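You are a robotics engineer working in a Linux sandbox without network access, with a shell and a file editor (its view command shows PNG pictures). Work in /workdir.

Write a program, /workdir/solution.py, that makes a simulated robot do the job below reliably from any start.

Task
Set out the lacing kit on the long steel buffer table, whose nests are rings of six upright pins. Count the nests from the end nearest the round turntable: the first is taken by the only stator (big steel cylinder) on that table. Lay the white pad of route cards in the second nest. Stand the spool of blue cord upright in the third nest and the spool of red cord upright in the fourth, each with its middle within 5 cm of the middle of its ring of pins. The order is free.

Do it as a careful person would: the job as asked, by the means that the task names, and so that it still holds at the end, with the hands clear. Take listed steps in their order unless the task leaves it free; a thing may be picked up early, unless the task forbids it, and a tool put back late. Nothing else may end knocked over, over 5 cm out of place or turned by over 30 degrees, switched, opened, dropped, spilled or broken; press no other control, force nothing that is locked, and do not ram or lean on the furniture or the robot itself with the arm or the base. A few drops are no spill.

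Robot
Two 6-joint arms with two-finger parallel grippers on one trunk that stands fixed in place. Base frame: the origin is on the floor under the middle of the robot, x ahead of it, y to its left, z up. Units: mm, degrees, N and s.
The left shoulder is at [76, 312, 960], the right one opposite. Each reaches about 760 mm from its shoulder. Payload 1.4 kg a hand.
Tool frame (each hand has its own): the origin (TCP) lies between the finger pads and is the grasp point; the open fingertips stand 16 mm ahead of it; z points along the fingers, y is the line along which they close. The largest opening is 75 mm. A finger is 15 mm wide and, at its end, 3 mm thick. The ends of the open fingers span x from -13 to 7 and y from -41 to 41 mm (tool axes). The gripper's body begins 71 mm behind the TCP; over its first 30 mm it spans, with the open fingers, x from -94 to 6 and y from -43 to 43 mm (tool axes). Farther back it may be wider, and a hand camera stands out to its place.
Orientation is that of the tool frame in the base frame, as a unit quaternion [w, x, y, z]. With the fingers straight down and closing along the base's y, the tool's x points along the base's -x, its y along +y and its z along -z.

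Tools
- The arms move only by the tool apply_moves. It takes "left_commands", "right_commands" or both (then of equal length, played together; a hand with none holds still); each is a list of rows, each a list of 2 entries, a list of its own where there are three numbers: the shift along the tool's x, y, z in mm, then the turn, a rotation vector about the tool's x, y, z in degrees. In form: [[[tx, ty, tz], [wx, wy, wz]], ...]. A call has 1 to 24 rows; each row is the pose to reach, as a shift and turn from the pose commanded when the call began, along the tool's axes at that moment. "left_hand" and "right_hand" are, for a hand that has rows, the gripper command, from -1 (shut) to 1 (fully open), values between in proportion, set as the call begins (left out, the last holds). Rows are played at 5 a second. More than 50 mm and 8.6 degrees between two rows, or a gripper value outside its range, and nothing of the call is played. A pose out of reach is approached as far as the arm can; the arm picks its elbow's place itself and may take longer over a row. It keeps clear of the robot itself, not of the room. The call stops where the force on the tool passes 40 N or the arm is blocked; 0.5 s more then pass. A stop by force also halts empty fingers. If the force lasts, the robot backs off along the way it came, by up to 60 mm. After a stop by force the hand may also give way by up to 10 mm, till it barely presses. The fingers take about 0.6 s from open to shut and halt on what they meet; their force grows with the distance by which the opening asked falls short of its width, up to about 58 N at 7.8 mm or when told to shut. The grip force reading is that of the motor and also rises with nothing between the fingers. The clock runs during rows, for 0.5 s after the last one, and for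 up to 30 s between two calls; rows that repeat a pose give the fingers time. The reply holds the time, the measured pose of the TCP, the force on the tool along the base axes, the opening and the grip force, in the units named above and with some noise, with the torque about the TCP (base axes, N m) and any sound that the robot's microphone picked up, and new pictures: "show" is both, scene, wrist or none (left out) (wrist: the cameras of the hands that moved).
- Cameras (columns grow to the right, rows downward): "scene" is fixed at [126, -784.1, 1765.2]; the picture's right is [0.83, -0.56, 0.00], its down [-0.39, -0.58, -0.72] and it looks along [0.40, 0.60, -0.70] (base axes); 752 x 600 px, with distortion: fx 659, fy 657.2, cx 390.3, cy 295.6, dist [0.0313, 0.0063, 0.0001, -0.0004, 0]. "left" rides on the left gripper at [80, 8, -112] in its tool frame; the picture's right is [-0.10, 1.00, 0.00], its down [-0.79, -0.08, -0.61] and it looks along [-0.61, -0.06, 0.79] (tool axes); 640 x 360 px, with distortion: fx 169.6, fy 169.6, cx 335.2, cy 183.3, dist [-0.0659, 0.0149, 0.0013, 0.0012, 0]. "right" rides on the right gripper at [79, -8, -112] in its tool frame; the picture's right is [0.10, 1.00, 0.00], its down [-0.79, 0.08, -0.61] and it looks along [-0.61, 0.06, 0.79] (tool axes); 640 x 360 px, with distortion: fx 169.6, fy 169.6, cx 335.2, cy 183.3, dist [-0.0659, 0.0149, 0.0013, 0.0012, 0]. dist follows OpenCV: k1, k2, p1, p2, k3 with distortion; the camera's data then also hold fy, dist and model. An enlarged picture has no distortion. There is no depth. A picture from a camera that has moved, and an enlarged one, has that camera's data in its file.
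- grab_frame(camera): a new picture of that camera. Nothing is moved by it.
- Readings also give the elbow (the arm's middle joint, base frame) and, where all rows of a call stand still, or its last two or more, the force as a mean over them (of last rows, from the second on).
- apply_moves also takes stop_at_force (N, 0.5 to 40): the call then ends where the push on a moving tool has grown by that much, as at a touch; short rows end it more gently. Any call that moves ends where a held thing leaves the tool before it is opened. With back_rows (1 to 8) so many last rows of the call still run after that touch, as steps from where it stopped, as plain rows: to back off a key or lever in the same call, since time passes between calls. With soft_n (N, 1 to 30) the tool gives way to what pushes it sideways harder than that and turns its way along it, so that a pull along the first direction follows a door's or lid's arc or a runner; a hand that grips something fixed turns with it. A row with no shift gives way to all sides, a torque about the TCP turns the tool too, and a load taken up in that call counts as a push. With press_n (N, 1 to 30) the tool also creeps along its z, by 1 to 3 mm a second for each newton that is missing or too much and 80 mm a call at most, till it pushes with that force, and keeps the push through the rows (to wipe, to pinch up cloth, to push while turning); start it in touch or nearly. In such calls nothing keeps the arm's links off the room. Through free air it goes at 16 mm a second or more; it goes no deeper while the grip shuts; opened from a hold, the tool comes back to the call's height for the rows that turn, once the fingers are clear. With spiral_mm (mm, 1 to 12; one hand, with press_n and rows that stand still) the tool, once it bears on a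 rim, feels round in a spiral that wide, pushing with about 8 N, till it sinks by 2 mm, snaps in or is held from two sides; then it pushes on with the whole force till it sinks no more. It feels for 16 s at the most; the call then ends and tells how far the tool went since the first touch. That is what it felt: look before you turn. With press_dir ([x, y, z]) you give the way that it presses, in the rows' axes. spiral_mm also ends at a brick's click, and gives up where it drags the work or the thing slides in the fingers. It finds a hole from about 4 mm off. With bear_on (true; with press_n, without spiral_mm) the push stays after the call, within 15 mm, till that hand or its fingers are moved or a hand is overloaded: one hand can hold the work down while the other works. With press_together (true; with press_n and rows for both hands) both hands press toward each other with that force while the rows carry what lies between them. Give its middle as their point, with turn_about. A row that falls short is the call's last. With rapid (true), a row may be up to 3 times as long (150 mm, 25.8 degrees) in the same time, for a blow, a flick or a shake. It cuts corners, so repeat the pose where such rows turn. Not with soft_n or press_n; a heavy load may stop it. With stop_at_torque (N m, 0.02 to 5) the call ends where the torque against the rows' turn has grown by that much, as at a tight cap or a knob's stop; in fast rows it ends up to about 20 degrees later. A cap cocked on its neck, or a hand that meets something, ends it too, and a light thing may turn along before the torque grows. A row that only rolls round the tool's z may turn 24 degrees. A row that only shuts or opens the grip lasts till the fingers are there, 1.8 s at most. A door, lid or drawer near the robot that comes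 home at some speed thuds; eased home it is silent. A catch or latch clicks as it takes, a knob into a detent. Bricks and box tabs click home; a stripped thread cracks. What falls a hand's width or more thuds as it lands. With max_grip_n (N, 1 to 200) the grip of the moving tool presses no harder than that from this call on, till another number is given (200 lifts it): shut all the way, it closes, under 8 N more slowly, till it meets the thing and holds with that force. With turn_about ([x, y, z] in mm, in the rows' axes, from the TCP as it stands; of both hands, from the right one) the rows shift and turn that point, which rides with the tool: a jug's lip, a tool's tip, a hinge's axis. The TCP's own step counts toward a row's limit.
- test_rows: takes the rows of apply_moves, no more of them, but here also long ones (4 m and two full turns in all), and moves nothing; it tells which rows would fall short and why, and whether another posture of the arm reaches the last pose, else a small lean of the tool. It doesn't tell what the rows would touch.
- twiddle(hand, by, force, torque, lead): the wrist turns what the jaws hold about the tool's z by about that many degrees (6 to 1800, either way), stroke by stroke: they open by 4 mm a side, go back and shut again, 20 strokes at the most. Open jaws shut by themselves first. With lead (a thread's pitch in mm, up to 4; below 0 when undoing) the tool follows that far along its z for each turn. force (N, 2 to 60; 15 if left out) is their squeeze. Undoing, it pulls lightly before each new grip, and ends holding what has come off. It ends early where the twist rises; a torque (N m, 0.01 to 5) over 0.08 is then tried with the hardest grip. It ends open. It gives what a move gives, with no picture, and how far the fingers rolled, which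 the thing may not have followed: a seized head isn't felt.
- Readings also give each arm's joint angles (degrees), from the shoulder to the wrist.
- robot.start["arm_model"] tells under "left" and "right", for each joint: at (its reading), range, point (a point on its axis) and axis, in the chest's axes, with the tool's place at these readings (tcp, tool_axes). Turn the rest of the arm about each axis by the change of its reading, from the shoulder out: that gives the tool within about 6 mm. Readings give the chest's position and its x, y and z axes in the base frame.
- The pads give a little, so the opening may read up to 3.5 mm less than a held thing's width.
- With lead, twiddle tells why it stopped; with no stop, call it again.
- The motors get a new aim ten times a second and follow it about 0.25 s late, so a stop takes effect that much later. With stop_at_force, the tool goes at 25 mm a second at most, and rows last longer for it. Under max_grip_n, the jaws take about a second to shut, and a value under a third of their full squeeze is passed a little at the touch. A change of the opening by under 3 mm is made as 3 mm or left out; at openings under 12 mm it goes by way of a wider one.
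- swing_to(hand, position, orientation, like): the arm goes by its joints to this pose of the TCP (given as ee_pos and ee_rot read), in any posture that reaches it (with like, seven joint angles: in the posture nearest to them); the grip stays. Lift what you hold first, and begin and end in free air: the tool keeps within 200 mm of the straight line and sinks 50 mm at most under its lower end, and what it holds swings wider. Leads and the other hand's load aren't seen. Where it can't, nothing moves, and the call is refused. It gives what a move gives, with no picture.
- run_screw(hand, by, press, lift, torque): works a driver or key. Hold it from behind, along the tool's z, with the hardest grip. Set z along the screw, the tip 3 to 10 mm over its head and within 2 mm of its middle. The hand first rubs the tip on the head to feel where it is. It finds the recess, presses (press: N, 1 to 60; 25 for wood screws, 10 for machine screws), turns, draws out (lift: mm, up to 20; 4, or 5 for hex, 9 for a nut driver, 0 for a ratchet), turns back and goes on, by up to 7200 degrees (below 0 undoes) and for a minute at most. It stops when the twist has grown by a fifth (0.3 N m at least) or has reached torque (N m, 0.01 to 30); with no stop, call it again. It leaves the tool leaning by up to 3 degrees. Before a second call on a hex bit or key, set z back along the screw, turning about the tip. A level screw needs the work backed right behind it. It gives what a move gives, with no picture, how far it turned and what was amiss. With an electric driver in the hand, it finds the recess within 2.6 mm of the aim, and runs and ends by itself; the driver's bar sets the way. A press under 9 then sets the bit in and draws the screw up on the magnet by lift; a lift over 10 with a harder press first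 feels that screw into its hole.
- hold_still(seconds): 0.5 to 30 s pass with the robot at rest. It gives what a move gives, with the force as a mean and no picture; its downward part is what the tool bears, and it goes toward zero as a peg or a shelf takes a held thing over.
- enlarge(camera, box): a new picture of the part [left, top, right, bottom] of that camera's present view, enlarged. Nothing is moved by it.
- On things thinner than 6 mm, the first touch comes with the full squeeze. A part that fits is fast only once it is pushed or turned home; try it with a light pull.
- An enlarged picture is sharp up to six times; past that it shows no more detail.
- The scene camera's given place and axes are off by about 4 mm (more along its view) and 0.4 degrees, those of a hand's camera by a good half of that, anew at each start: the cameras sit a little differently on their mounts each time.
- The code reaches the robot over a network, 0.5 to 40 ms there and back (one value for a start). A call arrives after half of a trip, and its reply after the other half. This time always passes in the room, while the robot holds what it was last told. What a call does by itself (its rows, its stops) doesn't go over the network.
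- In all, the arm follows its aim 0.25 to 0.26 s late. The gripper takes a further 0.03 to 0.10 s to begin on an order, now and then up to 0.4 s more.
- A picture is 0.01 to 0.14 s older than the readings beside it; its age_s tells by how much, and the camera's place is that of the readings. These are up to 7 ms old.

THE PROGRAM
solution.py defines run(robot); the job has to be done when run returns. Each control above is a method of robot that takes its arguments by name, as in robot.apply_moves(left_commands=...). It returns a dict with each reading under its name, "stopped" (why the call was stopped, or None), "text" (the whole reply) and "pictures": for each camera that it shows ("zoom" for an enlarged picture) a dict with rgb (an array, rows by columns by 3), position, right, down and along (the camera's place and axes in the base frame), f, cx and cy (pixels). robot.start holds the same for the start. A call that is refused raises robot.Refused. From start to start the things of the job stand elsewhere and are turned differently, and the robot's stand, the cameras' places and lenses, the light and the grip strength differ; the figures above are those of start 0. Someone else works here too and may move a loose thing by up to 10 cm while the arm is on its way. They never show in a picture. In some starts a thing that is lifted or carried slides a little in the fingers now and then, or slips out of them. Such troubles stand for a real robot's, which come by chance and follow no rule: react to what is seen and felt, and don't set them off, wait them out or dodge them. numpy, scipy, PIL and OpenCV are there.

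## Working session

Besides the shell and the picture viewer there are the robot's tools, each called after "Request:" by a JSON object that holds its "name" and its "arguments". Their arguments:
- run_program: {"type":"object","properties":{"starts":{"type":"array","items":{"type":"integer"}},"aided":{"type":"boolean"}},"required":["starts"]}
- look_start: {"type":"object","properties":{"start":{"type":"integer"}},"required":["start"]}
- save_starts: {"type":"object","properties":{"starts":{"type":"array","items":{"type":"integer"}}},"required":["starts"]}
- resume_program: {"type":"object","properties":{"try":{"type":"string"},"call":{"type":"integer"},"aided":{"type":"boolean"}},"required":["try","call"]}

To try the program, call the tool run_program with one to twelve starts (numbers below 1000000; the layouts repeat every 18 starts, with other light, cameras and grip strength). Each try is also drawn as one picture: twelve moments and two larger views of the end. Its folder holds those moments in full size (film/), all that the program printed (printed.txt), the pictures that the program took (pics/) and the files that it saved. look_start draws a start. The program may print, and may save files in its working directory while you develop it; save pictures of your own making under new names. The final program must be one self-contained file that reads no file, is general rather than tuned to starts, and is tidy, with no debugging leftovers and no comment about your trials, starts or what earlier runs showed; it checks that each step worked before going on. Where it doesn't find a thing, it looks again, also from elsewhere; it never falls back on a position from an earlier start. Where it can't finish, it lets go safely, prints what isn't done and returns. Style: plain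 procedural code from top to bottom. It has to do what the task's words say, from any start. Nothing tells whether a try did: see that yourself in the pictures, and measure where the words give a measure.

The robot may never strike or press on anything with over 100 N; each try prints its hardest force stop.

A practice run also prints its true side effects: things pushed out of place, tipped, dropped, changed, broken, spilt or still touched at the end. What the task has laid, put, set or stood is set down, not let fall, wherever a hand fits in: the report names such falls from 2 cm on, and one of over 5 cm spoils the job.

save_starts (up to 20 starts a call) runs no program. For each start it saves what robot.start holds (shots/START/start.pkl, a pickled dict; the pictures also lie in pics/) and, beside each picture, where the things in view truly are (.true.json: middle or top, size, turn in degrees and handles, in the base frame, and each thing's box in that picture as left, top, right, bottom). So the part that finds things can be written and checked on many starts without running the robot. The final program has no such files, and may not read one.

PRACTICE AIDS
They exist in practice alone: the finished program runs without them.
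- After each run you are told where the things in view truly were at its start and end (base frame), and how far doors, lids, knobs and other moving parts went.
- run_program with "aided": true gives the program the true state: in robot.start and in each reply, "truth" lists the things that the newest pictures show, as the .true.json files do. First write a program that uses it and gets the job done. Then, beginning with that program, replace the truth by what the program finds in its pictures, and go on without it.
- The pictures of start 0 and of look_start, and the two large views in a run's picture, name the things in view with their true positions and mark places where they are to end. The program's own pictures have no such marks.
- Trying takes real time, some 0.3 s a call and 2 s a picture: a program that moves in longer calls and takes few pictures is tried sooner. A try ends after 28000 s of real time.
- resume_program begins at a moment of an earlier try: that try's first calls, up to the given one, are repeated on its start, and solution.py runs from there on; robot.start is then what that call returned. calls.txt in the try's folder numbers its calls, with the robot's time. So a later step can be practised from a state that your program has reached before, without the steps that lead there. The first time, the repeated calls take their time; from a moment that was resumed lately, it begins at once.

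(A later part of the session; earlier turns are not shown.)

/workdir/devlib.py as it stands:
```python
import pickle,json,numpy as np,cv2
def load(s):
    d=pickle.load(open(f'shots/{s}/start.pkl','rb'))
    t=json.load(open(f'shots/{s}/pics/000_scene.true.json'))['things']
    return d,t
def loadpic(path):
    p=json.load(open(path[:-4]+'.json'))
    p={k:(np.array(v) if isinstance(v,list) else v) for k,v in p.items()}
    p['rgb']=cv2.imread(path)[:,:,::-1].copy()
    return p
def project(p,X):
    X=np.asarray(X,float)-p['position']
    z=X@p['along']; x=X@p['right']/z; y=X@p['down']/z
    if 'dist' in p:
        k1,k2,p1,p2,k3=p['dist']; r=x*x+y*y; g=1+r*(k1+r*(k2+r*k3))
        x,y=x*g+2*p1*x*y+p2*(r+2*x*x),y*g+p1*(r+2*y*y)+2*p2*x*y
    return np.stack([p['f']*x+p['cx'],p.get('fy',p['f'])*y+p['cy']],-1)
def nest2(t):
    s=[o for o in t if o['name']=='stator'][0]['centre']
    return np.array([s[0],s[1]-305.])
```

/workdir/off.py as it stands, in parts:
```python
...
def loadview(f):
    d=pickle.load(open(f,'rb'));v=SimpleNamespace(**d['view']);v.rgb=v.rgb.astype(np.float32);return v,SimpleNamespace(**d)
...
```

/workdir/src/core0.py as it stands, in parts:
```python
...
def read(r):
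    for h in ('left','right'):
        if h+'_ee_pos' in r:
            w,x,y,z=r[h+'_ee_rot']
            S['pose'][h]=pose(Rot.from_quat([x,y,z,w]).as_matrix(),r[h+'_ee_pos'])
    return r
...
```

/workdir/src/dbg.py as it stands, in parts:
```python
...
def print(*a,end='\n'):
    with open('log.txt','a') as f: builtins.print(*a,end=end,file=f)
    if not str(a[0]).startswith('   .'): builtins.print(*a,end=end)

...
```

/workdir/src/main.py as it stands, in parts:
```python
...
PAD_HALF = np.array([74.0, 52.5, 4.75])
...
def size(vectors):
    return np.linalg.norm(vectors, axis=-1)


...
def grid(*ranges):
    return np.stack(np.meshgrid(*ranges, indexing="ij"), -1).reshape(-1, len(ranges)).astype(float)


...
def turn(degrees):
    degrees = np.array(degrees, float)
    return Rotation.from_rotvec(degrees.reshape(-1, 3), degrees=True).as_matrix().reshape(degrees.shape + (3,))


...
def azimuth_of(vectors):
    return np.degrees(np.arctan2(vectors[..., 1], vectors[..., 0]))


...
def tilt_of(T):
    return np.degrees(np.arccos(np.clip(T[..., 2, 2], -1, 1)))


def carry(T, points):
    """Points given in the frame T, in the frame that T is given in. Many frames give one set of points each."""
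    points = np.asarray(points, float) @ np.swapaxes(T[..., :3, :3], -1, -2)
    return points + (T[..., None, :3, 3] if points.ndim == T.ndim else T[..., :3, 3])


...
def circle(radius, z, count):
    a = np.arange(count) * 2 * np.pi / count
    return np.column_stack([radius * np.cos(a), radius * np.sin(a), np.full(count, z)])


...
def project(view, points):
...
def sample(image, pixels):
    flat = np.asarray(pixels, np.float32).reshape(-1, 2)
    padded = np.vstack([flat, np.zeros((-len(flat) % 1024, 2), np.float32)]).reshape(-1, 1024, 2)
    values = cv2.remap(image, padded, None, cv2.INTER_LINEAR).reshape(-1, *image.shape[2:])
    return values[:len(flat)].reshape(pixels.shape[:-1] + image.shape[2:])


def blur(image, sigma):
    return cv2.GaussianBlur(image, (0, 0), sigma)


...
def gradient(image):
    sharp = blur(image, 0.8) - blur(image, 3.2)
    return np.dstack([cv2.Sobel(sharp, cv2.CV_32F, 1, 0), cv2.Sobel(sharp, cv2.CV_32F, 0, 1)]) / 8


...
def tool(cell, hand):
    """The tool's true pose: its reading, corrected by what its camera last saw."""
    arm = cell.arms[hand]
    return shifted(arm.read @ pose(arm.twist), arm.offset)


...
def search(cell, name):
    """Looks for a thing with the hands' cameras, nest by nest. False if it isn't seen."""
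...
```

View /workdir/pics/a.png

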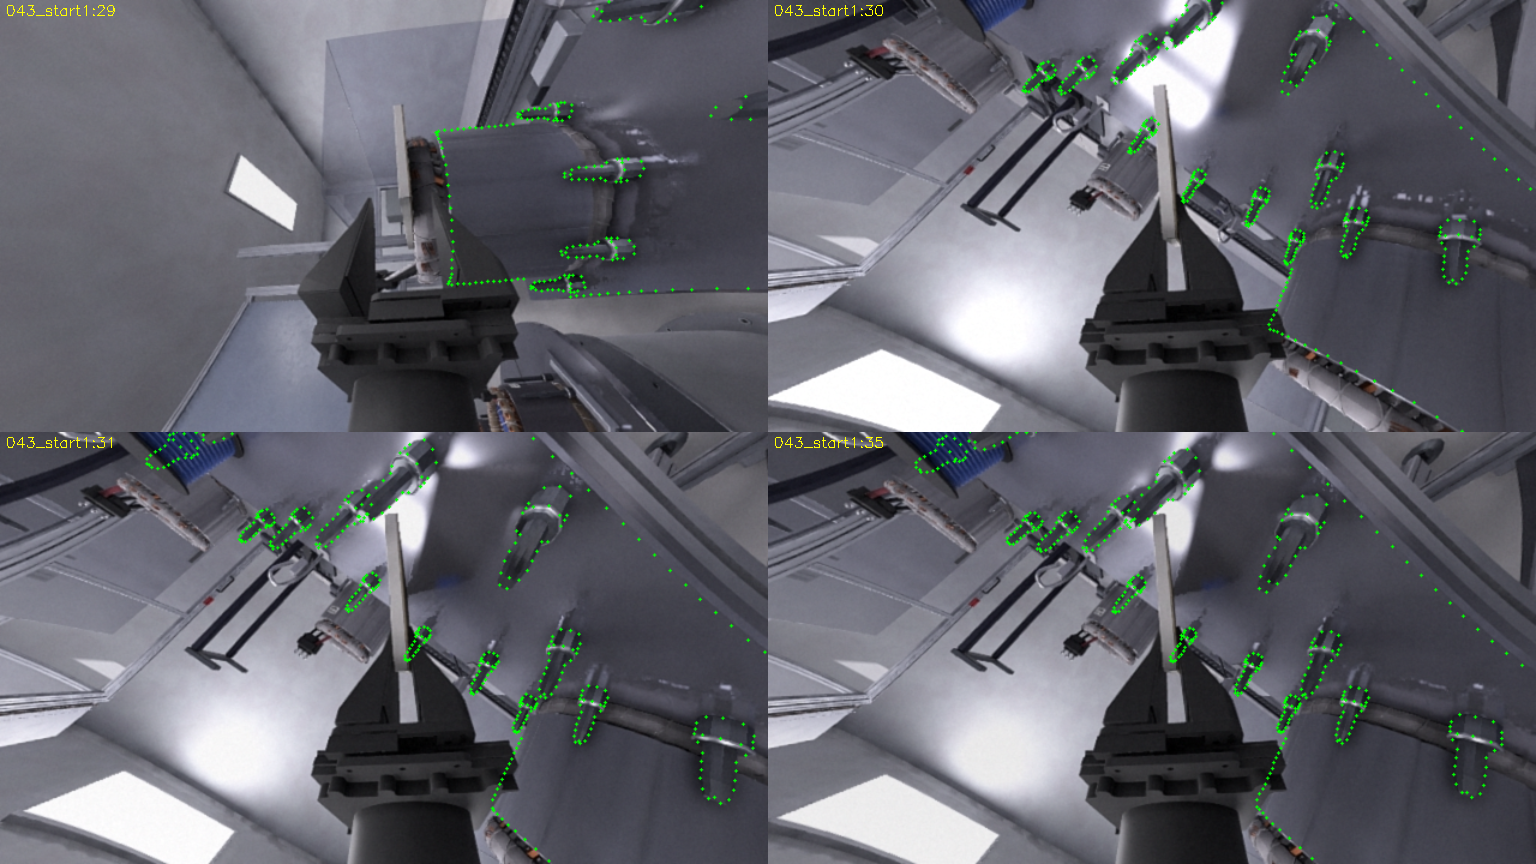

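View /workdir/runs/043_start1/film.png

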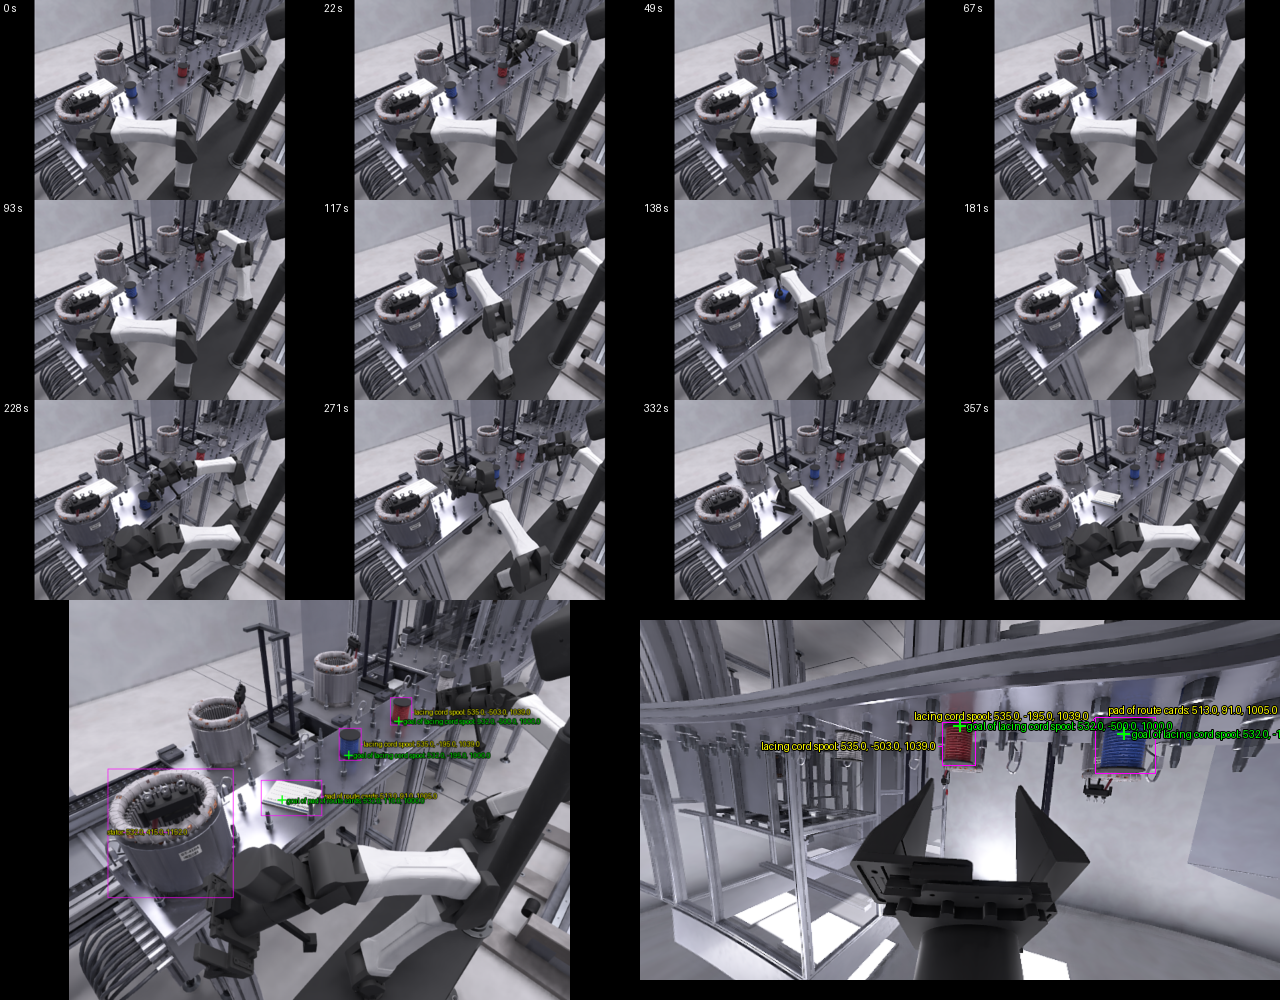

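```bash
cd /workdir; cat off.py; cat > t49.py <<'EOF'
exec(open('off.py').read())
ims=[]
for a in sys.argv[1:]:
    r,n=a.split(':');v,d=loadview(f'runs/{r}/view{int(n):03d}.pkl')
    P=d.tool@d.in_hand if d.load=='pad' else d.things['pad']
    print(a,P[:3,3],azimuth_of(P[:3,0]),tilt_of(P), 'inhand',None if d.in_hand is None else (d.in_hand[:3,3],d.in_hand[:3,0]))
    S=4
    im=cv2.resize(v.rgb.astype(np.uint8)[...,::-1],None,fx=S,fy=S,interpolation=cv2.INTER_CUBIC).copy()
    for z in (-1,1):
        c=np.array([[1,1,z],[1,-1,z],[-1,-1,z],[-1,1,z],[1,1,z]])*PAD_HALF
        for i in range(4):
            pts=project(v,carry(P,c[i]+np.linspace(0,1,12)[:,None]*(c[i+1]-c[i])))
            for j,p in enumerate(pts): cv2.circle(im,tuple(((p+0.5)*S).astype(int)),3 if j==0 else 1,(0,0,255) if j==0 else (0,255,0),-1)
    ims.append(im[20*S:260*S,280*S:400*S])
cv2.imwrite('pics/a.png',np.hstack(ims))
EOF
export OMP_NUM_THREADS=1; python t49.py 043_start1:29 043_start1:30 043_start1:31 043_start1:35; grep -n "pad" runs/043_start1/log.txt | head -30
```

```text
exec(open('src/main.py').read())
import devlib as D,time,sys,glob,pickle
from mont import mont
np.set_printoptions(suppress=True,precision=1,linewidth=200)
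_d,_t=D.load(0);MOUNT={}
for h in SIDE:
    w,x,y,z=_d[h+'_ee_rot'];MOUNT[h]=np.linalg.inv(pose(Rotation.from_quat([x,y,z,w]).as_matrix(),_d[h+'_ee_pos']))@camera_pose(_d['pictures'][h])
def truth(s):
    _,t=D.load(s%18);c=D.nest2(t)
    sp=sorted([np.array(o['centre'])-39*UP for o in t if 'spool' in o['name'] and o['centre'][1]>-600],key=lambda c:c[1])
    return pose(position=[c[0],c[1]+305,1000]),dict(red=sp[0],blue=sp[1])
def regview(f,table):
    h='left' if 'left' in f else 'right';p=D.loadpic(f);v=as_view(p,camera_pose(p));T=v.pose@np.linalg.inv(MOUNT[h])
    t=fit_table(v,grey_gradient(v)*~hidden_by(v,T,gripper_balls(h,75)[3:])[...,None],table,carry(T,WRIST/2),[12,12,10,3,3,3])
    return None if t is None else as_view(p,table@np.linalg.inv(t)@v.pose)
def loadview(f):
    d=pickle.load(open(f,'rb'));v=SimpleNamespace(**d['view']);v.rgb=v.rgb.astype(np.float32);return v,SimpleNamespace(**d)
def draw(view,items,k=2,crop=None):
    im=cv2.resize(view.rgb[...,::-1].astype(np.uint8),None,fx=k,fy=k,interpolation=cv2.INTER_CUBIC)
    for T,outline,c in items:
        px=project(view,carry(T,outline(local(T,view.eye))[0]))
        for q in px: cv2.circle(im,tuple(((q+.5)*k-.5).round().astype(int)),1,c,-1)
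    if crop is not None:
        q=(project(view,np.array([crop[0]]))[0]+.5)*k
        im=cv2.getRectSubPix(im,(crop[1]*k,crop[2]*k),(float(q[0]),float(q[1])))
    return im
043_start1:29 [ 530.1  346.1 1210.1] 89.00949698979424 0.5813422492398894 inhand (array([ 37.6, -11.3,  59.8]), array([ 0.8,  0. , -0.6]))
043_start1:30 [ 532.3  105.7 1124. ] 23.229531472929484 55.868371091855934 inhand (array([-40.6,  -1.4,  58.3]), array([-0.9, -0. ,  0.5]))
043_start1:31 [ 542.    99.1 1072.5] 22.45255349793536 53.53222525136951 inhand (array([-40.6,  -1.4,  58.3]), array([-0.9, -0. ,  0.5]))
043_start1:35 [ 537.1  100.1 1071.2] 22.581111113396727 53.736903138363566 inhand (array([-40.6,  -1.4,  58.3]), array([-0.9, -0. ,  0.5]))
3:   . find pad [ 530.7  345.7 1209.5] tilt 0 yaw 89 rel [ -3.5 -63.4 209.5]
43:   . find pad [ 530.3  345.9 1209.8] tilt 0 yaw 89 rel [ -4.  -63.2 209.8]
87:   . find pad [ 530.4  346.  1209.8] tilt 1 yaw 89 rel [ -3.8 -63.2 209.8]
121:   . find pad [ 530.   345.9 1210. ] tilt 0 yaw 89 rel [ -4.3 -63.3 210. ]
200:   . find pad [ 530.1  346.1 1210.1] tilt 1 yaw 89 rel [ -4.2 -63.1 210.1]
201:   . move_pad at call 139
202:The left hand takes the pad from [ 530.  346. 1210.]
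212:   . lay_pad at call 149
224:   . lay_pad at call 160
236:   . lay_pad at call 170
248:The left hand puts the pad down where it is
259:   . find pad None rel None
263:   . find pad None rel None
267:   . find pad [ 511.9   86.  1004.5] tilt 0 yaw 23 rel [-21.1 -18.2   4.5]
268:   . move_pad at call 189
269:There is no way to move the pad
274:   . find pad [ 512.7   87.2 1004.2] tilt 1 yaw 22 rel [-20.3 -17.1   4.2]
275:   . move_pad at call 191
276:There is no way to move the pad
279:   . find pad [ 512.9   87.  1004. ] tilt 1 yaw 22 rel [-20.1 -17.2   4. ]
282:Not done: the pad hasn't been set down in nest 2
```

View /workdir/pics/a.png

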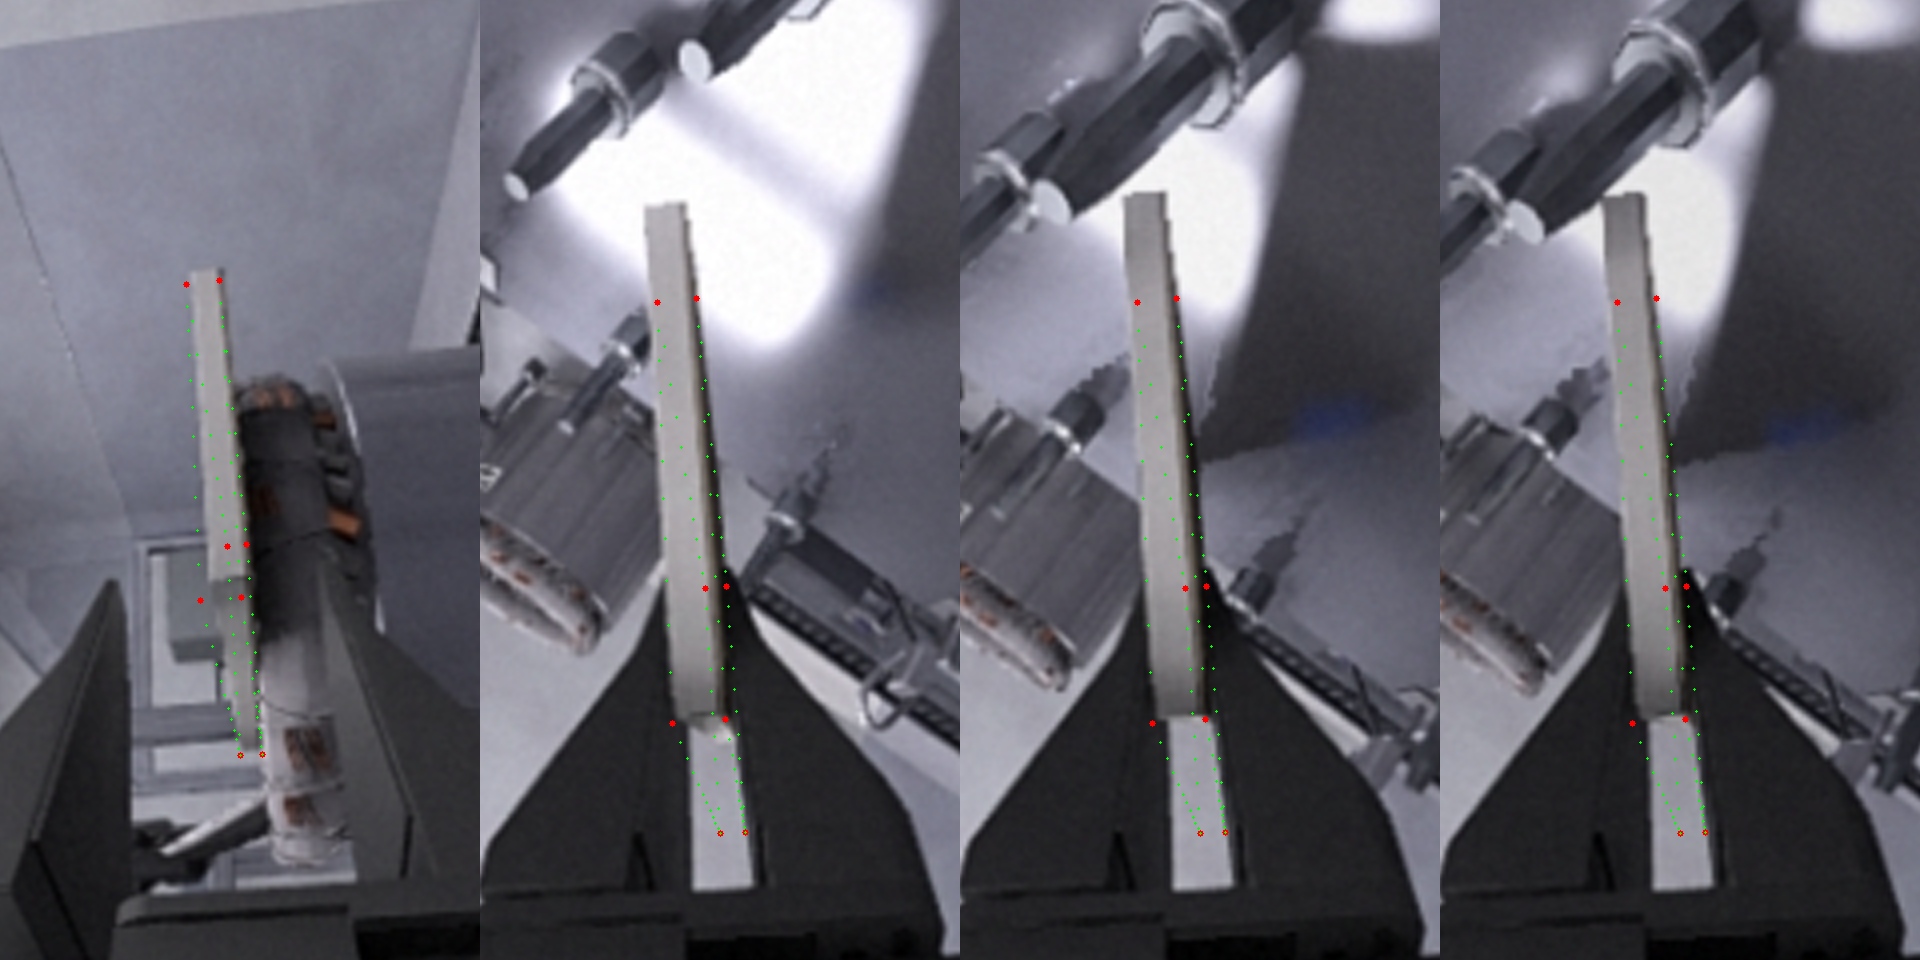

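```bash
cd /workdir; python - <<'EOF'
import glob,re
import numpy as np
L=[]
for f in sorted(glob.glob('runs/*/log.txt')):
    t=open(f).read().split('\n')
    for l in t:
        m=re.search(r'lower_till_it_bears at .* low (-?[\d.]+) w ([\d.]+)',l)
        if m and float(m.group(2))<15: L.append((float(m.group(1)),f.split('/')[1],float(m.group(2))));break
a=np.array([x[0] for x in L]);print(len(a),np.percentile(a,[0,5,25,50,75,95,100]))
print(sorted(L)[:6]);print(sorted(L)[-12:])
EOF
grep -h "take_hold True w [0-9]\.\|take_hold True w 1[0-9]\." runs/03[158]*/log.txt runs/043*/log.txt | awk '{$1=$1};1' | cut -c1-120 | head -50
```

```text
35 [-9.4  -7.33 -6.45 -5.5  -3.6  -0.64 18.9 ]
[(-9.4, '043_start3', 8.5), (-7.4, '042_start70', 8.8), (-7.3, '035_start61', 8.7), (-7.2, '035_start58', 8.6), (-7.0, '041_start3', 8.5), (-6.7, '041_start7', 8.6)]
[(-3.9, '041_start10', 8.7), (-3.9, '041_start16', 8.8), (-3.6, '038_start66', 8.7), (-3.6, '041_start8', 8.6), (-3.4, '038_start75', 8.5), (-2.7, '038_start77', 8.9), (-1.4, '038_start73', 8.7), (-1.3, '041_start0', 8.6), (-1.1, '043_start2', 8.6), (-0.7, '043_start0', 8.6), (-0.5, '043_start9', 8.6), (18.9, '043_start1', 8.7)]
. take_hold True w 8.6 f 58.2 at [ 493.3 280.1 1211. ] inhand [-30.6 0.6 61.9]
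. take_hold True w 8.7 f 54.0 at [ 493.9 285.5 1210.6] inhand [-39.5 -0.3 59.2]
. take_hold True w 8.6 f 52.2 at [ 491.8 287. 1210.7] inhand [-30.6 -1.8 62.4]
. take_hold True w 8.6 f 57.7 at [ 504.4 287.2 1210.2] inhand [-41. 1.8 58.1]
. take_hold True w 8.6 f 54.0 at [ 495.6 286.6 1210.3] inhand [-42.3 -2.2 56.3]
. take_hold True w 8.6 f 51.2 at [ 488.5 282. 1210.3] inhand [-24. -0.7 71. ]
. take_hold True w 8.8 f 54.0 at [ 509.7 281.8 1209.6] inhand [-41.8 -0.6 58. ]
. take_hold True w 8.7 f 54.5 at [ 493.6 287.1 1213.1] inhand [-41.6 -1.1 56.8]
. take_hold True w 8.7 f 50.2 at [ 499.3 295.8 1207.7] inhand [-42.6 0.2 57. ]
. take_hold True w 8.8 f 53.6 at [ 437.7 285.4 1209.4] inhand [-25. 0.4 70.4]
. take_hold True w 8.5 f 59.7 at [ 491. 280.5 1211.7] inhand [-30.5 -0.6 62.3]
. take_hold True w 8.7 f 60.3 at [ 433.7 301.9 1209.2] inhand [-41.6 -2.4 55.9]
. take_hold True w 8.6 f 52.2 at [ 493.9 289.3 1208.9] inhand [-41.7 -1.4 55.9]
. take_hold True w 8.6 f 53.8 at [ 511.2 281.2 1211. ] inhand [-45.5 0.1 52.1]
. take_hold True w 8.7 f 55.0 at [ 494.5 286.4 1212.1] inhand [-41.5 0.7 55.7]
. take_hold True w 8.8 f 53.9 at [ 436.2 285.4 1209.2] inhand [-24.9 -1.9 70.5]
. take_hold True w 8.7 f 51.5 at [ 487.8 288.7 1208.7] inhand [-41.8 -2. 56.7]
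. take_hold True w 8.7 f 52.2 at [ 604.4 287. 1210.3] inhand [-38.8 2. 60.3]
. take_hold True w 8.8 f 51.6 at [ 501.9 286.7 1208.6] inhand [-41.5 -1.4 55.4]
. take_hold True w 8.5 f 58.4 at [ 440. 242.5 1209.6] inhand [-41.3 0.8 56. ]
. take_hold True w 8.7 f 49.8 at [ 498.5 295.2 1207.8] inhand [-24.7 -2.1 71.6]
. take_hold True w 8.6 f 58.0 at [ 505.7 284.1 1210.3] inhand [-39.3 -0.1 59.7]
. take_hold True w 8.7 f 54.0 at [ 486.8 291.4 1211. ] inhand [-41.5 -1.1 55.8]
. take_hold True w 8.6 f 52.1 at [ 492.9 280.4 1212.3] inhand [-31.4 -0.5 62.7]
. take_hold True w 8.7 f 58.1 at [ 478.5 291.6 1210. ] inhand [-41.9 -1.5 55.3]
. take_hold True w 8.6 f 53.9 at [ 490.1 290.4 1210. ] inhand [-40.2 0.9 56.8]
. take_hold True w 8.9 f 51.1 at [ 486.8 287.8 1208.8] inhand [-41.6 -0.6 55.9]
. take_hold True w 8.6 f 57.4 at [ 502.5 289.5 1210.1] inhand [-41.9 -0.9 56.6]
. take_hold True w 8.7 f 54.0 at [ 499.1 282.2 1210.1] inhand [-40.6 -1.4 58.3]
. take_hold True w 8.7 f 60.1 at [ 498. 276.5 1208.2] inhand [-39.4 1. 58.2]
. take_hold True w 8.7 f 52.0 at [ 489.5 293.5 1209.5] inhand [-40.4 -0.5 57.5]
. take_hold True w 8.8 f 57.1 at [ 485.1 386. 1209.8] inhand [-25.4 1.2 71. ]
. take_hold True w 8.6 f 52.3 at [ 481.4 292.2 1210.7] inhand [-42.4 0.6 56.8]
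. take_hold True w 8.5 f 57.6 at [ 489.4 302.1 1211. ] inhand [-42. 1.4 57. ]
. take_hold True w 8.6 f 55.2 at [ 494.6 289.4 1209. ] inhand [-42. -1.7 54.9]
. take_hold True w 8.6 f 54.2 at [ 437.4 298.3 1208.9] inhand [-42.4 0.2 55.3]
```

```bash
cd /workdir; cat > t50.py <<'EOF'
exec(open('off.py').read())
import os,re
ims=[];S=2
for r in sorted(glob.glob('runs/0[2-4]*_start*')):
    if not os.path.exists(r+'/log.txt'): continue
    t=open(r+'/log.txt').read()
    ns=[int(m.group(1)) for m in re.finditer(r'view(\d+)   \. hand_view left True .* w (\d+\.\d)',t) if float(m.group(2))<15]
    if not ns: continue
    try: v,d=loadview(f'{r}/view{ns[0]:03d}.pkl')
    except Exception as e: continue
    P=d.tool@d.in_hand
    im=cv2.resize(v.rgb.astype(np.uint8)[...,::-1],None,fx=S,fy=S,interpolation=cv2.INTER_CUBIC).copy()
    c=np.array([[x,y,z] for x in(1,-1) for y in (1,-1) for z in (1,-1)])*PAD_HALF
    for p in project(v,carry(P,c)): cv2.circle(im,tuple(((p+0.5)*S).astype(int)),2,(0,0,255),-1)
    im=im[40*S:240*S,315*S:360*S].copy()
    cv2.putText(im,r.split('/')[1].replace('_start',':'),(2,12),0,0.4,(0,255,255))
    ims.append(im)
print(len(ims))
n=20
while len(ims)%n: ims.append(ims[0]*0)
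rows=[np.hstack(ims[i:i+n]) for i in range(0,len(ims),n)]
cv2.imwrite('pics/a.png',np.vstack(rows[:3]))
if len(rows)>3: cv2.imwrite('pics/b.png',np.vstack(rows[3:]))
EOF
export OMP_NUM_THREADS=1; python t50.py
```

```text
78
```

View /workdir/pics/a.png

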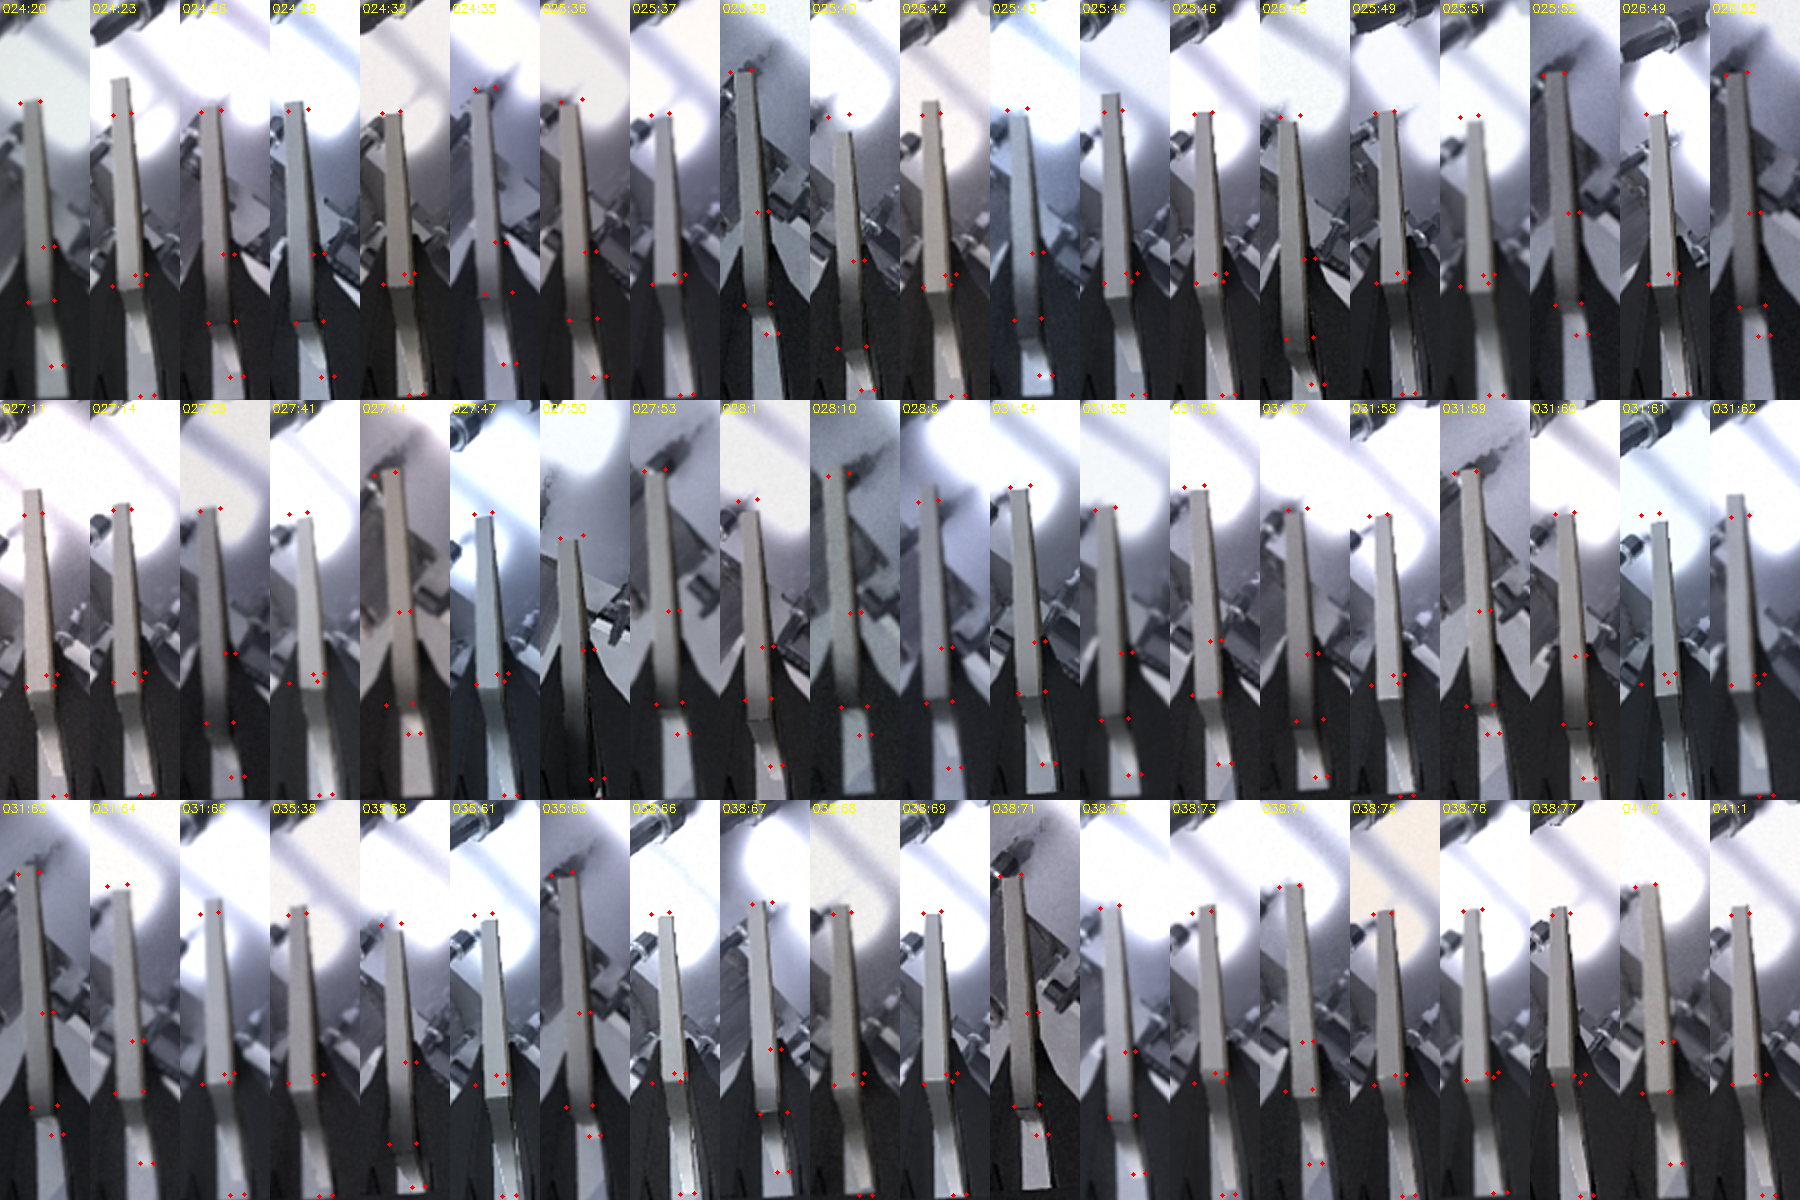

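View /workdir/pics/b.png

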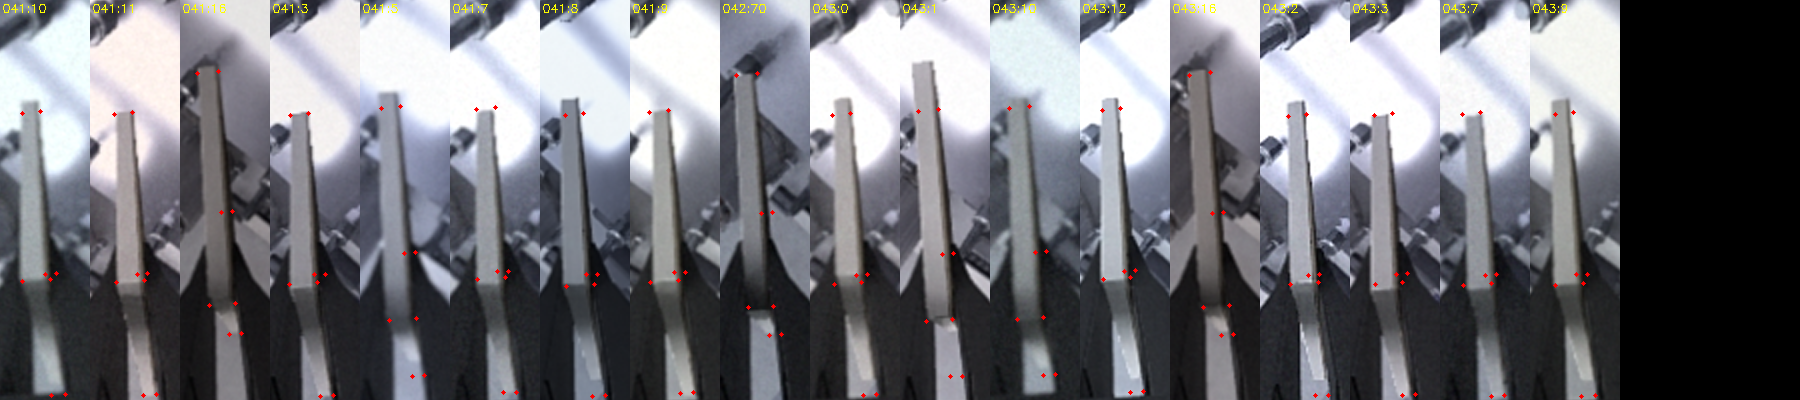

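```bash
cd /workdir; cat > t51.py <<'EOF'
exec(open('off.py').read())
import os,re
def pad_turn(view, T, in_hand, dbg=None):
    corners = carry(in_hand, grid([-1, 1], [-1, 1], [0]) * PAD_HALF) * [1, 0, 1]
    tip = corners[project(view, carry(T, corners))[:, 1].argmin()]
    angles = np.arange(-14, 40, 0.5)
    path = turn(angles[:, None] * [0, 1, 0]) @ tip
    strip = sample(np.log(blur(view.rgb, 0.7) + 20), project(view, carry(T, (path + grid([0], [-2, -1, 0, 1, 2], [0])[:, None]).reshape(-1,3))).reshape(5,-1,2))
    change = size(np.gradient(strip, axis=1)).mean(0)
    change=blur(change[:,None].astype(np.float32),1)[:,0]
    first = np.argmax((change > max(0.012,0.15*change.max())) & (change >= np.roll(change, -1)))
    if dbg is not None: dbg.update(path=path,change=change,first=first)
    return angles[first]
ims=[];S=2;res=[]
for r in sorted(glob.glob('runs/0[2-4]*_start*')):
    if not os.path.exists(r+'/log.txt'): continue
    t=open(r+'/log.txt').read()
    ns=[int(m.group(1)) for m in re.finditer(r'view(\d+)   \. hand_view left True .* w (\d+\.\d)',t) if float(m.group(2))<15]
    if not ns: continue
    out=[]
    for n in ns[:2][::-1]:
        try: v,d=loadview(f'{r}/view{n:03d}.pkl')
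        except Exception as e: continue
        g={};a=pad_turn(v,d.tool,d.in_hand,g);out.append((a,round(float(g['change'][g['first']]),3),round(float(g['change'][:max(g['first']-5,1)].max()),3)))
    if not out: continue
    res.append((r[5:],out[::-1]))
    im=cv2.resize(v.rgb.astype(np.uint8)[...,::-1],None,fx=S,fy=S,interpolation=cv2.INTER_CUBIC).copy()
    px=project(v,carry(d.tool,g['path']))
    for i in (0,len(px)-1,g['first']): cv2.circle(im,tuple(((px[i]+0.5)*S).astype(int)),2,(0,0,255) if i==g['first'] else (0,255,0),-1)
    im=im[10*S:140*S,315*S:360*S].copy()
    cv2.putText(im,r.split('/')[1].replace('_start',':'),(2,12),0,0.4,(0,128,255))
    ims.append(im)
for x in res:
    o=x[1]
    if len(o)<2 or abs(o[0][0]-o[1][0])>1 or min(o[0][1],o[1][1])<0.03 or abs(o[0][0])>4: print(x)
print(np.percentile([o[2] for x in res for o in x[1]],[50,90,99,100]))
n=20
while len(ims)%n: ims.append(ims[0]*0)
rows=[np.hstack(ims[i:i+n]) for i in range(0,len(ims),n)]
cv2.imwrite('pics/a.png',np.vstack(rows))
EOF
export OMP_NUM_THREADS=1; python t51.py
```

```text
('024_start23', [(np.float64(14.0), 0.112, 0.006), (np.float64(14.0), 0.14, 0.009)])
('024_start26', [(np.float64(2.5), 0.07, 0.012), (np.float64(6.0), 0.185, 0.015)])
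('024_start29', [(np.float64(-14.0), 0.023, 0.023), (np.float64(-11.5), 0.026, 0.021)])
('025_start36', [(np.float64(-12.0), 0.013, 0.011), (np.float64(-2.0), 0.182, 0.02)])
('025_start40', [(np.float64(-8.5), 0.083, 0.005), (np.float64(-8.5), 0.19, 0.009)])
('025_start42', [(np.float64(5.0), 0.133, 0.01), (np.float64(5.0), 0.177, 0.011)])
('025_start43', [(np.float64(-13.0), 0.014, 0.013), (np.float64(-3.5), 0.173, 0.015)])
('025_start45', [(np.float64(7.0), 0.114, 0.013), (np.float64(7.0), 0.172, 0.011)])
('025_start48', [(np.float64(-14.0), 0.026, 0.026), (np.float64(-9.0), 0.033, 0.031)])
('025_start52', [(np.float64(1.0), 0.198, 0.016), (np.float64(-2.5), 0.021, 0.012)])
('026_start52', [(np.float64(0.5), 0.261, 0.01), (np.float64(-8.5), 0.021, 0.006)])
('027_start11', [(np.float64(9.5), 0.109, 0.011), (np.float64(9.5), 0.188, 0.015)])
('027_start38', [(np.float64(-13.5), 0.019, 0.019), (np.float64(0.5), 0.183, 0.019)])
('027_start50', [(np.float64(-2.0), 0.027, 0.007), (np.float64(-2.5), 0.06, 0.009)])
('028_start10', [(np.float64(4.0), 0.015, 0.009), (np.float64(-14.0), 0.016, 0.016)])
('028_start5', [(np.float64(6.5), 0.023, 0.009), (np.float64(6.5), 0.17, 0.011)])
('031_start62', [(np.float64(8.5), 0.131, 0.018), (np.float64(8.5), 0.172, 0.026)])
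('031_start65', [(np.float64(5.5), 0.079, 0.01), (np.float64(5.0), 0.163, 0.01)])
('035_start61', [(np.float64(-6.0), 0.041, 0.022), (np.float64(-2.5), 0.136, 0.016)])
('038_start68', [(np.float64(-14.0), 0.028, 0.028), (np.float64(3.0), 0.192, 0.033)])
('038_start71', [(np.float64(0.0), 0.223, 0.029), (np.float64(-13.0), 0.035, 0.033)])
('038_start77', [(np.float64(-8.5), 0.036, 0.018), (np.float64(3.0), 0.238, 0.04)])
('041_start16', [(np.float64(2.5), 0.152, 0.008), (np.float64(-4.0), 0.015, 0.011)])
('041_start5', [(np.float64(6.5), 0.126, 0.014), (np.float64(6.5), 0.153, 0.016)])
('041_start8', [(np.float64(6.0), 0.191, 0.021), (np.float64(6.0), 0.192, 0.02)])
('042_start70', [(np.float64(0.5), 0.217, 0.014), (np.float64(-11.5), 0.017, 0.006)])
('043_start0', [(np.float64(6.0), 0.134, 0.014), (np.float64(6.0), 0.162, 0.014)])
('043_start1', [(np.float64(22.0), 0.098, 0.013), (np.float64(25.0), 0.163, 0.018)])
('043_start10', [(np.float64(4.5), 0.076, 0.012), (np.float64(4.0), 0.154, 0.013)])
('043_start12', [(np.float64(4.5), 0.112, 0.016), (np.float64(4.5), 0.176, 0.018)])
('043_start2', [(np.float64(5.0), 0.126, 0.01), (np.float64(5.0), 0.172, 0.014)])
('043_start9', [(np.float64(5.5), 0.101, 0.019), (np.float64(5.5), 0.175, 0.013)])
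[0. 0. 0. 0.]
```

View /workdir/pics/a.png

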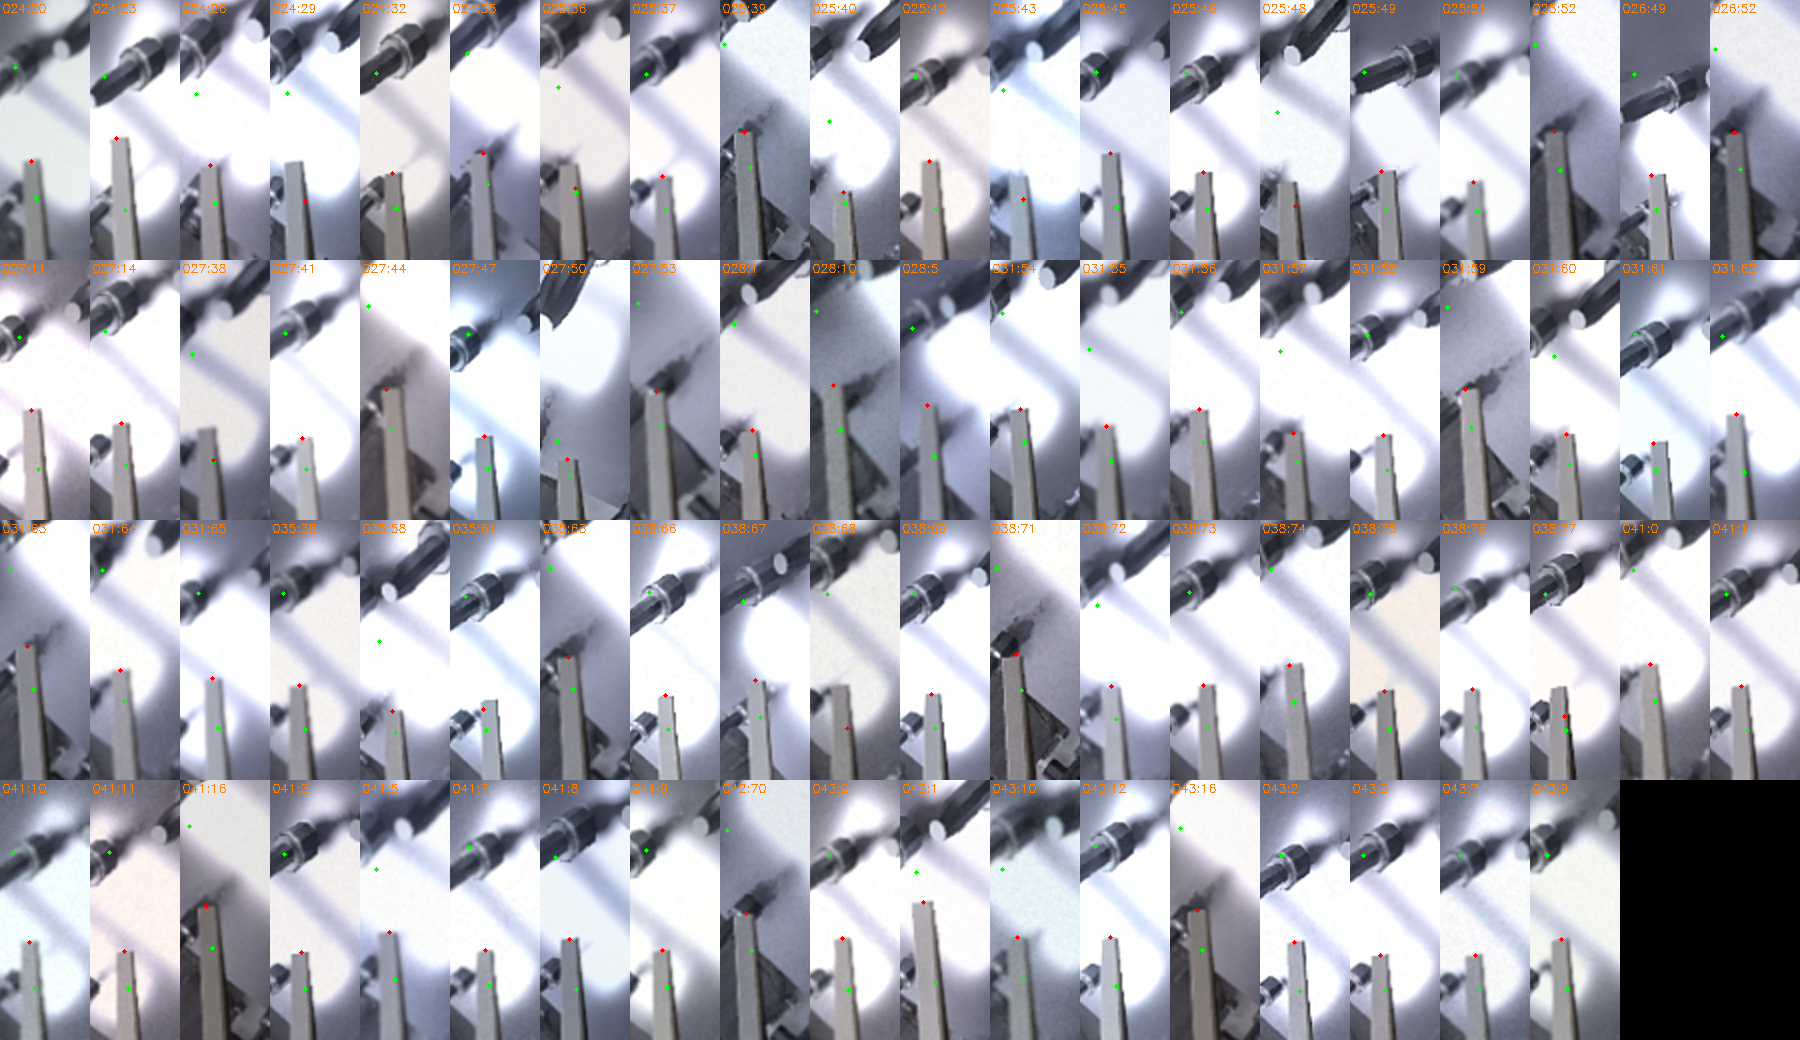

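```bash
cd /workdir; python - <<'EOF'
s=open('t51.py').read()
a=s.index('def pad_turn');b=s.index('ims=[]')
s=s[:a]+'''def pad_turn(view, T, in_hand, dbg=None):
    corners = carry(in_hand, grid([-1, 1], [-1, 1], [0]) * PAD_HALF) * [1, 0, 1]
    tip = corners[project(view, carry(T, corners))[:, 1].argmin()]
    angles = np.arange(-20, 45, 0.5)
    path = turn(angles[:, None] * [0, 1, 0]) @ tip
    lines = project(view, carry(T, path)) + grid(range(-6, 7), [0])[:, None]
    change = size(np.gradient(sample(np.log(blur(view.rgb, 1) + 20), lines), axis=1))
    change = cv2.blur(change, (3, 4))
    line = change[:, :12].mean(1).argmin()
    change=change[line]
    first = np.argmax((change > max(TH,0.2*change.max())) & (change >= np.roll(change, -1)))
    if dbg is not None: dbg.update(path=path,change=change,first=first)
    return angles[first]
TH=0.012
'''+s[b:]
s=s.replace("out.append((a,","out.append((float(a),").replace("or abs(o[0][0])>4","or abs(o[0][0])>7")
open('t51.py','w').write(s)
EOF
export OMP_NUM_THREADS=1; python t51.py
```

```text
('024_start23', [(28.0, 0.31, 0.061), (14.0, 0.121, 0.007)])
('024_start26', [(2.0, 0.057, 0.019), (5.5, 0.153, 0.014)])
('025_start40', [(-8.0, 0.052, 0.007), (-8.5, 0.153, 0.01)])
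('025_start43', [(-2.0, 0.065, 0.017), (-4.0, 0.091, 0.011)])
('025_start48', [(-3.5, 0.026, 0.004), (-3.5, 0.189, 0.01)])
('025_start49', [(0.5, 0.093, 0.007), (13.5, 0.356, 0.048)])
('026_start49', [(-0.5, 0.112, 0.006), (24.5, 0.314, 0.055)])
('027_start11', [(9.5, 0.08, 0.006), (9.5, 0.156, 0.012)])
('027_start44', [(2.0, 0.179, 0.008), (16.5, 0.028, 0.023)])
('027_start50', [(-2.5, 0.017, 0.006), (-3.5, 0.039, 0.013)])
('027_start53', [(1.0, 0.156, 0.029), (-1.5, 0.103, 0.011)])
('028_start10', [(22.5, 0.019, 0.011), (-0.5, 0.024, 0.019)])
('028_start5', [(34.0, 0.122, 0.052), (6.0, 0.056, 0.008)])
('031_start55', [(1.5, 0.075, 0.019), (-4.0, 0.025, 0.02)])
('031_start61', [(-3.0, 0.115, 0.008), (14.0, 0.323, 0.017)])
('031_start62', [(8.0, 0.064, 0.022), (8.5, 0.126, 0.02)])
('031_start63', [(2.5, 0.026, 0.005), (3.0, 0.079, 0.009)])
('035_start58', [(-3.0, 0.023, 0.005), (-4.5, 0.142, 0.012)])
('038_start72', [(0.5, 0.054, 0.014), (-1.5, 0.131, 0.011)])
('041_start5', [(-1.0, 0.016, 0.011), (6.0, 0.122, 0.014)])
('042_start70', [(1.5, 0.156, 0.028), (-0.5, 0.059, 0.013)])
('043_start1', [(21.5, 0.076, 0.011), (24.0, 0.104, 0.011)])
('043_start10', [(-0.5, 0.014, 0.008), (4.0, 0.126, 0.014)])
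('043_start12', [(4.0, 0.056, 0.011), (14.5, 0.36, 0.058)])
('043_start7', [(-1.0, 0.105, 0.02), (20.0, 0.279, 0.022)])
[0.  0.  0.1 0.1]
```

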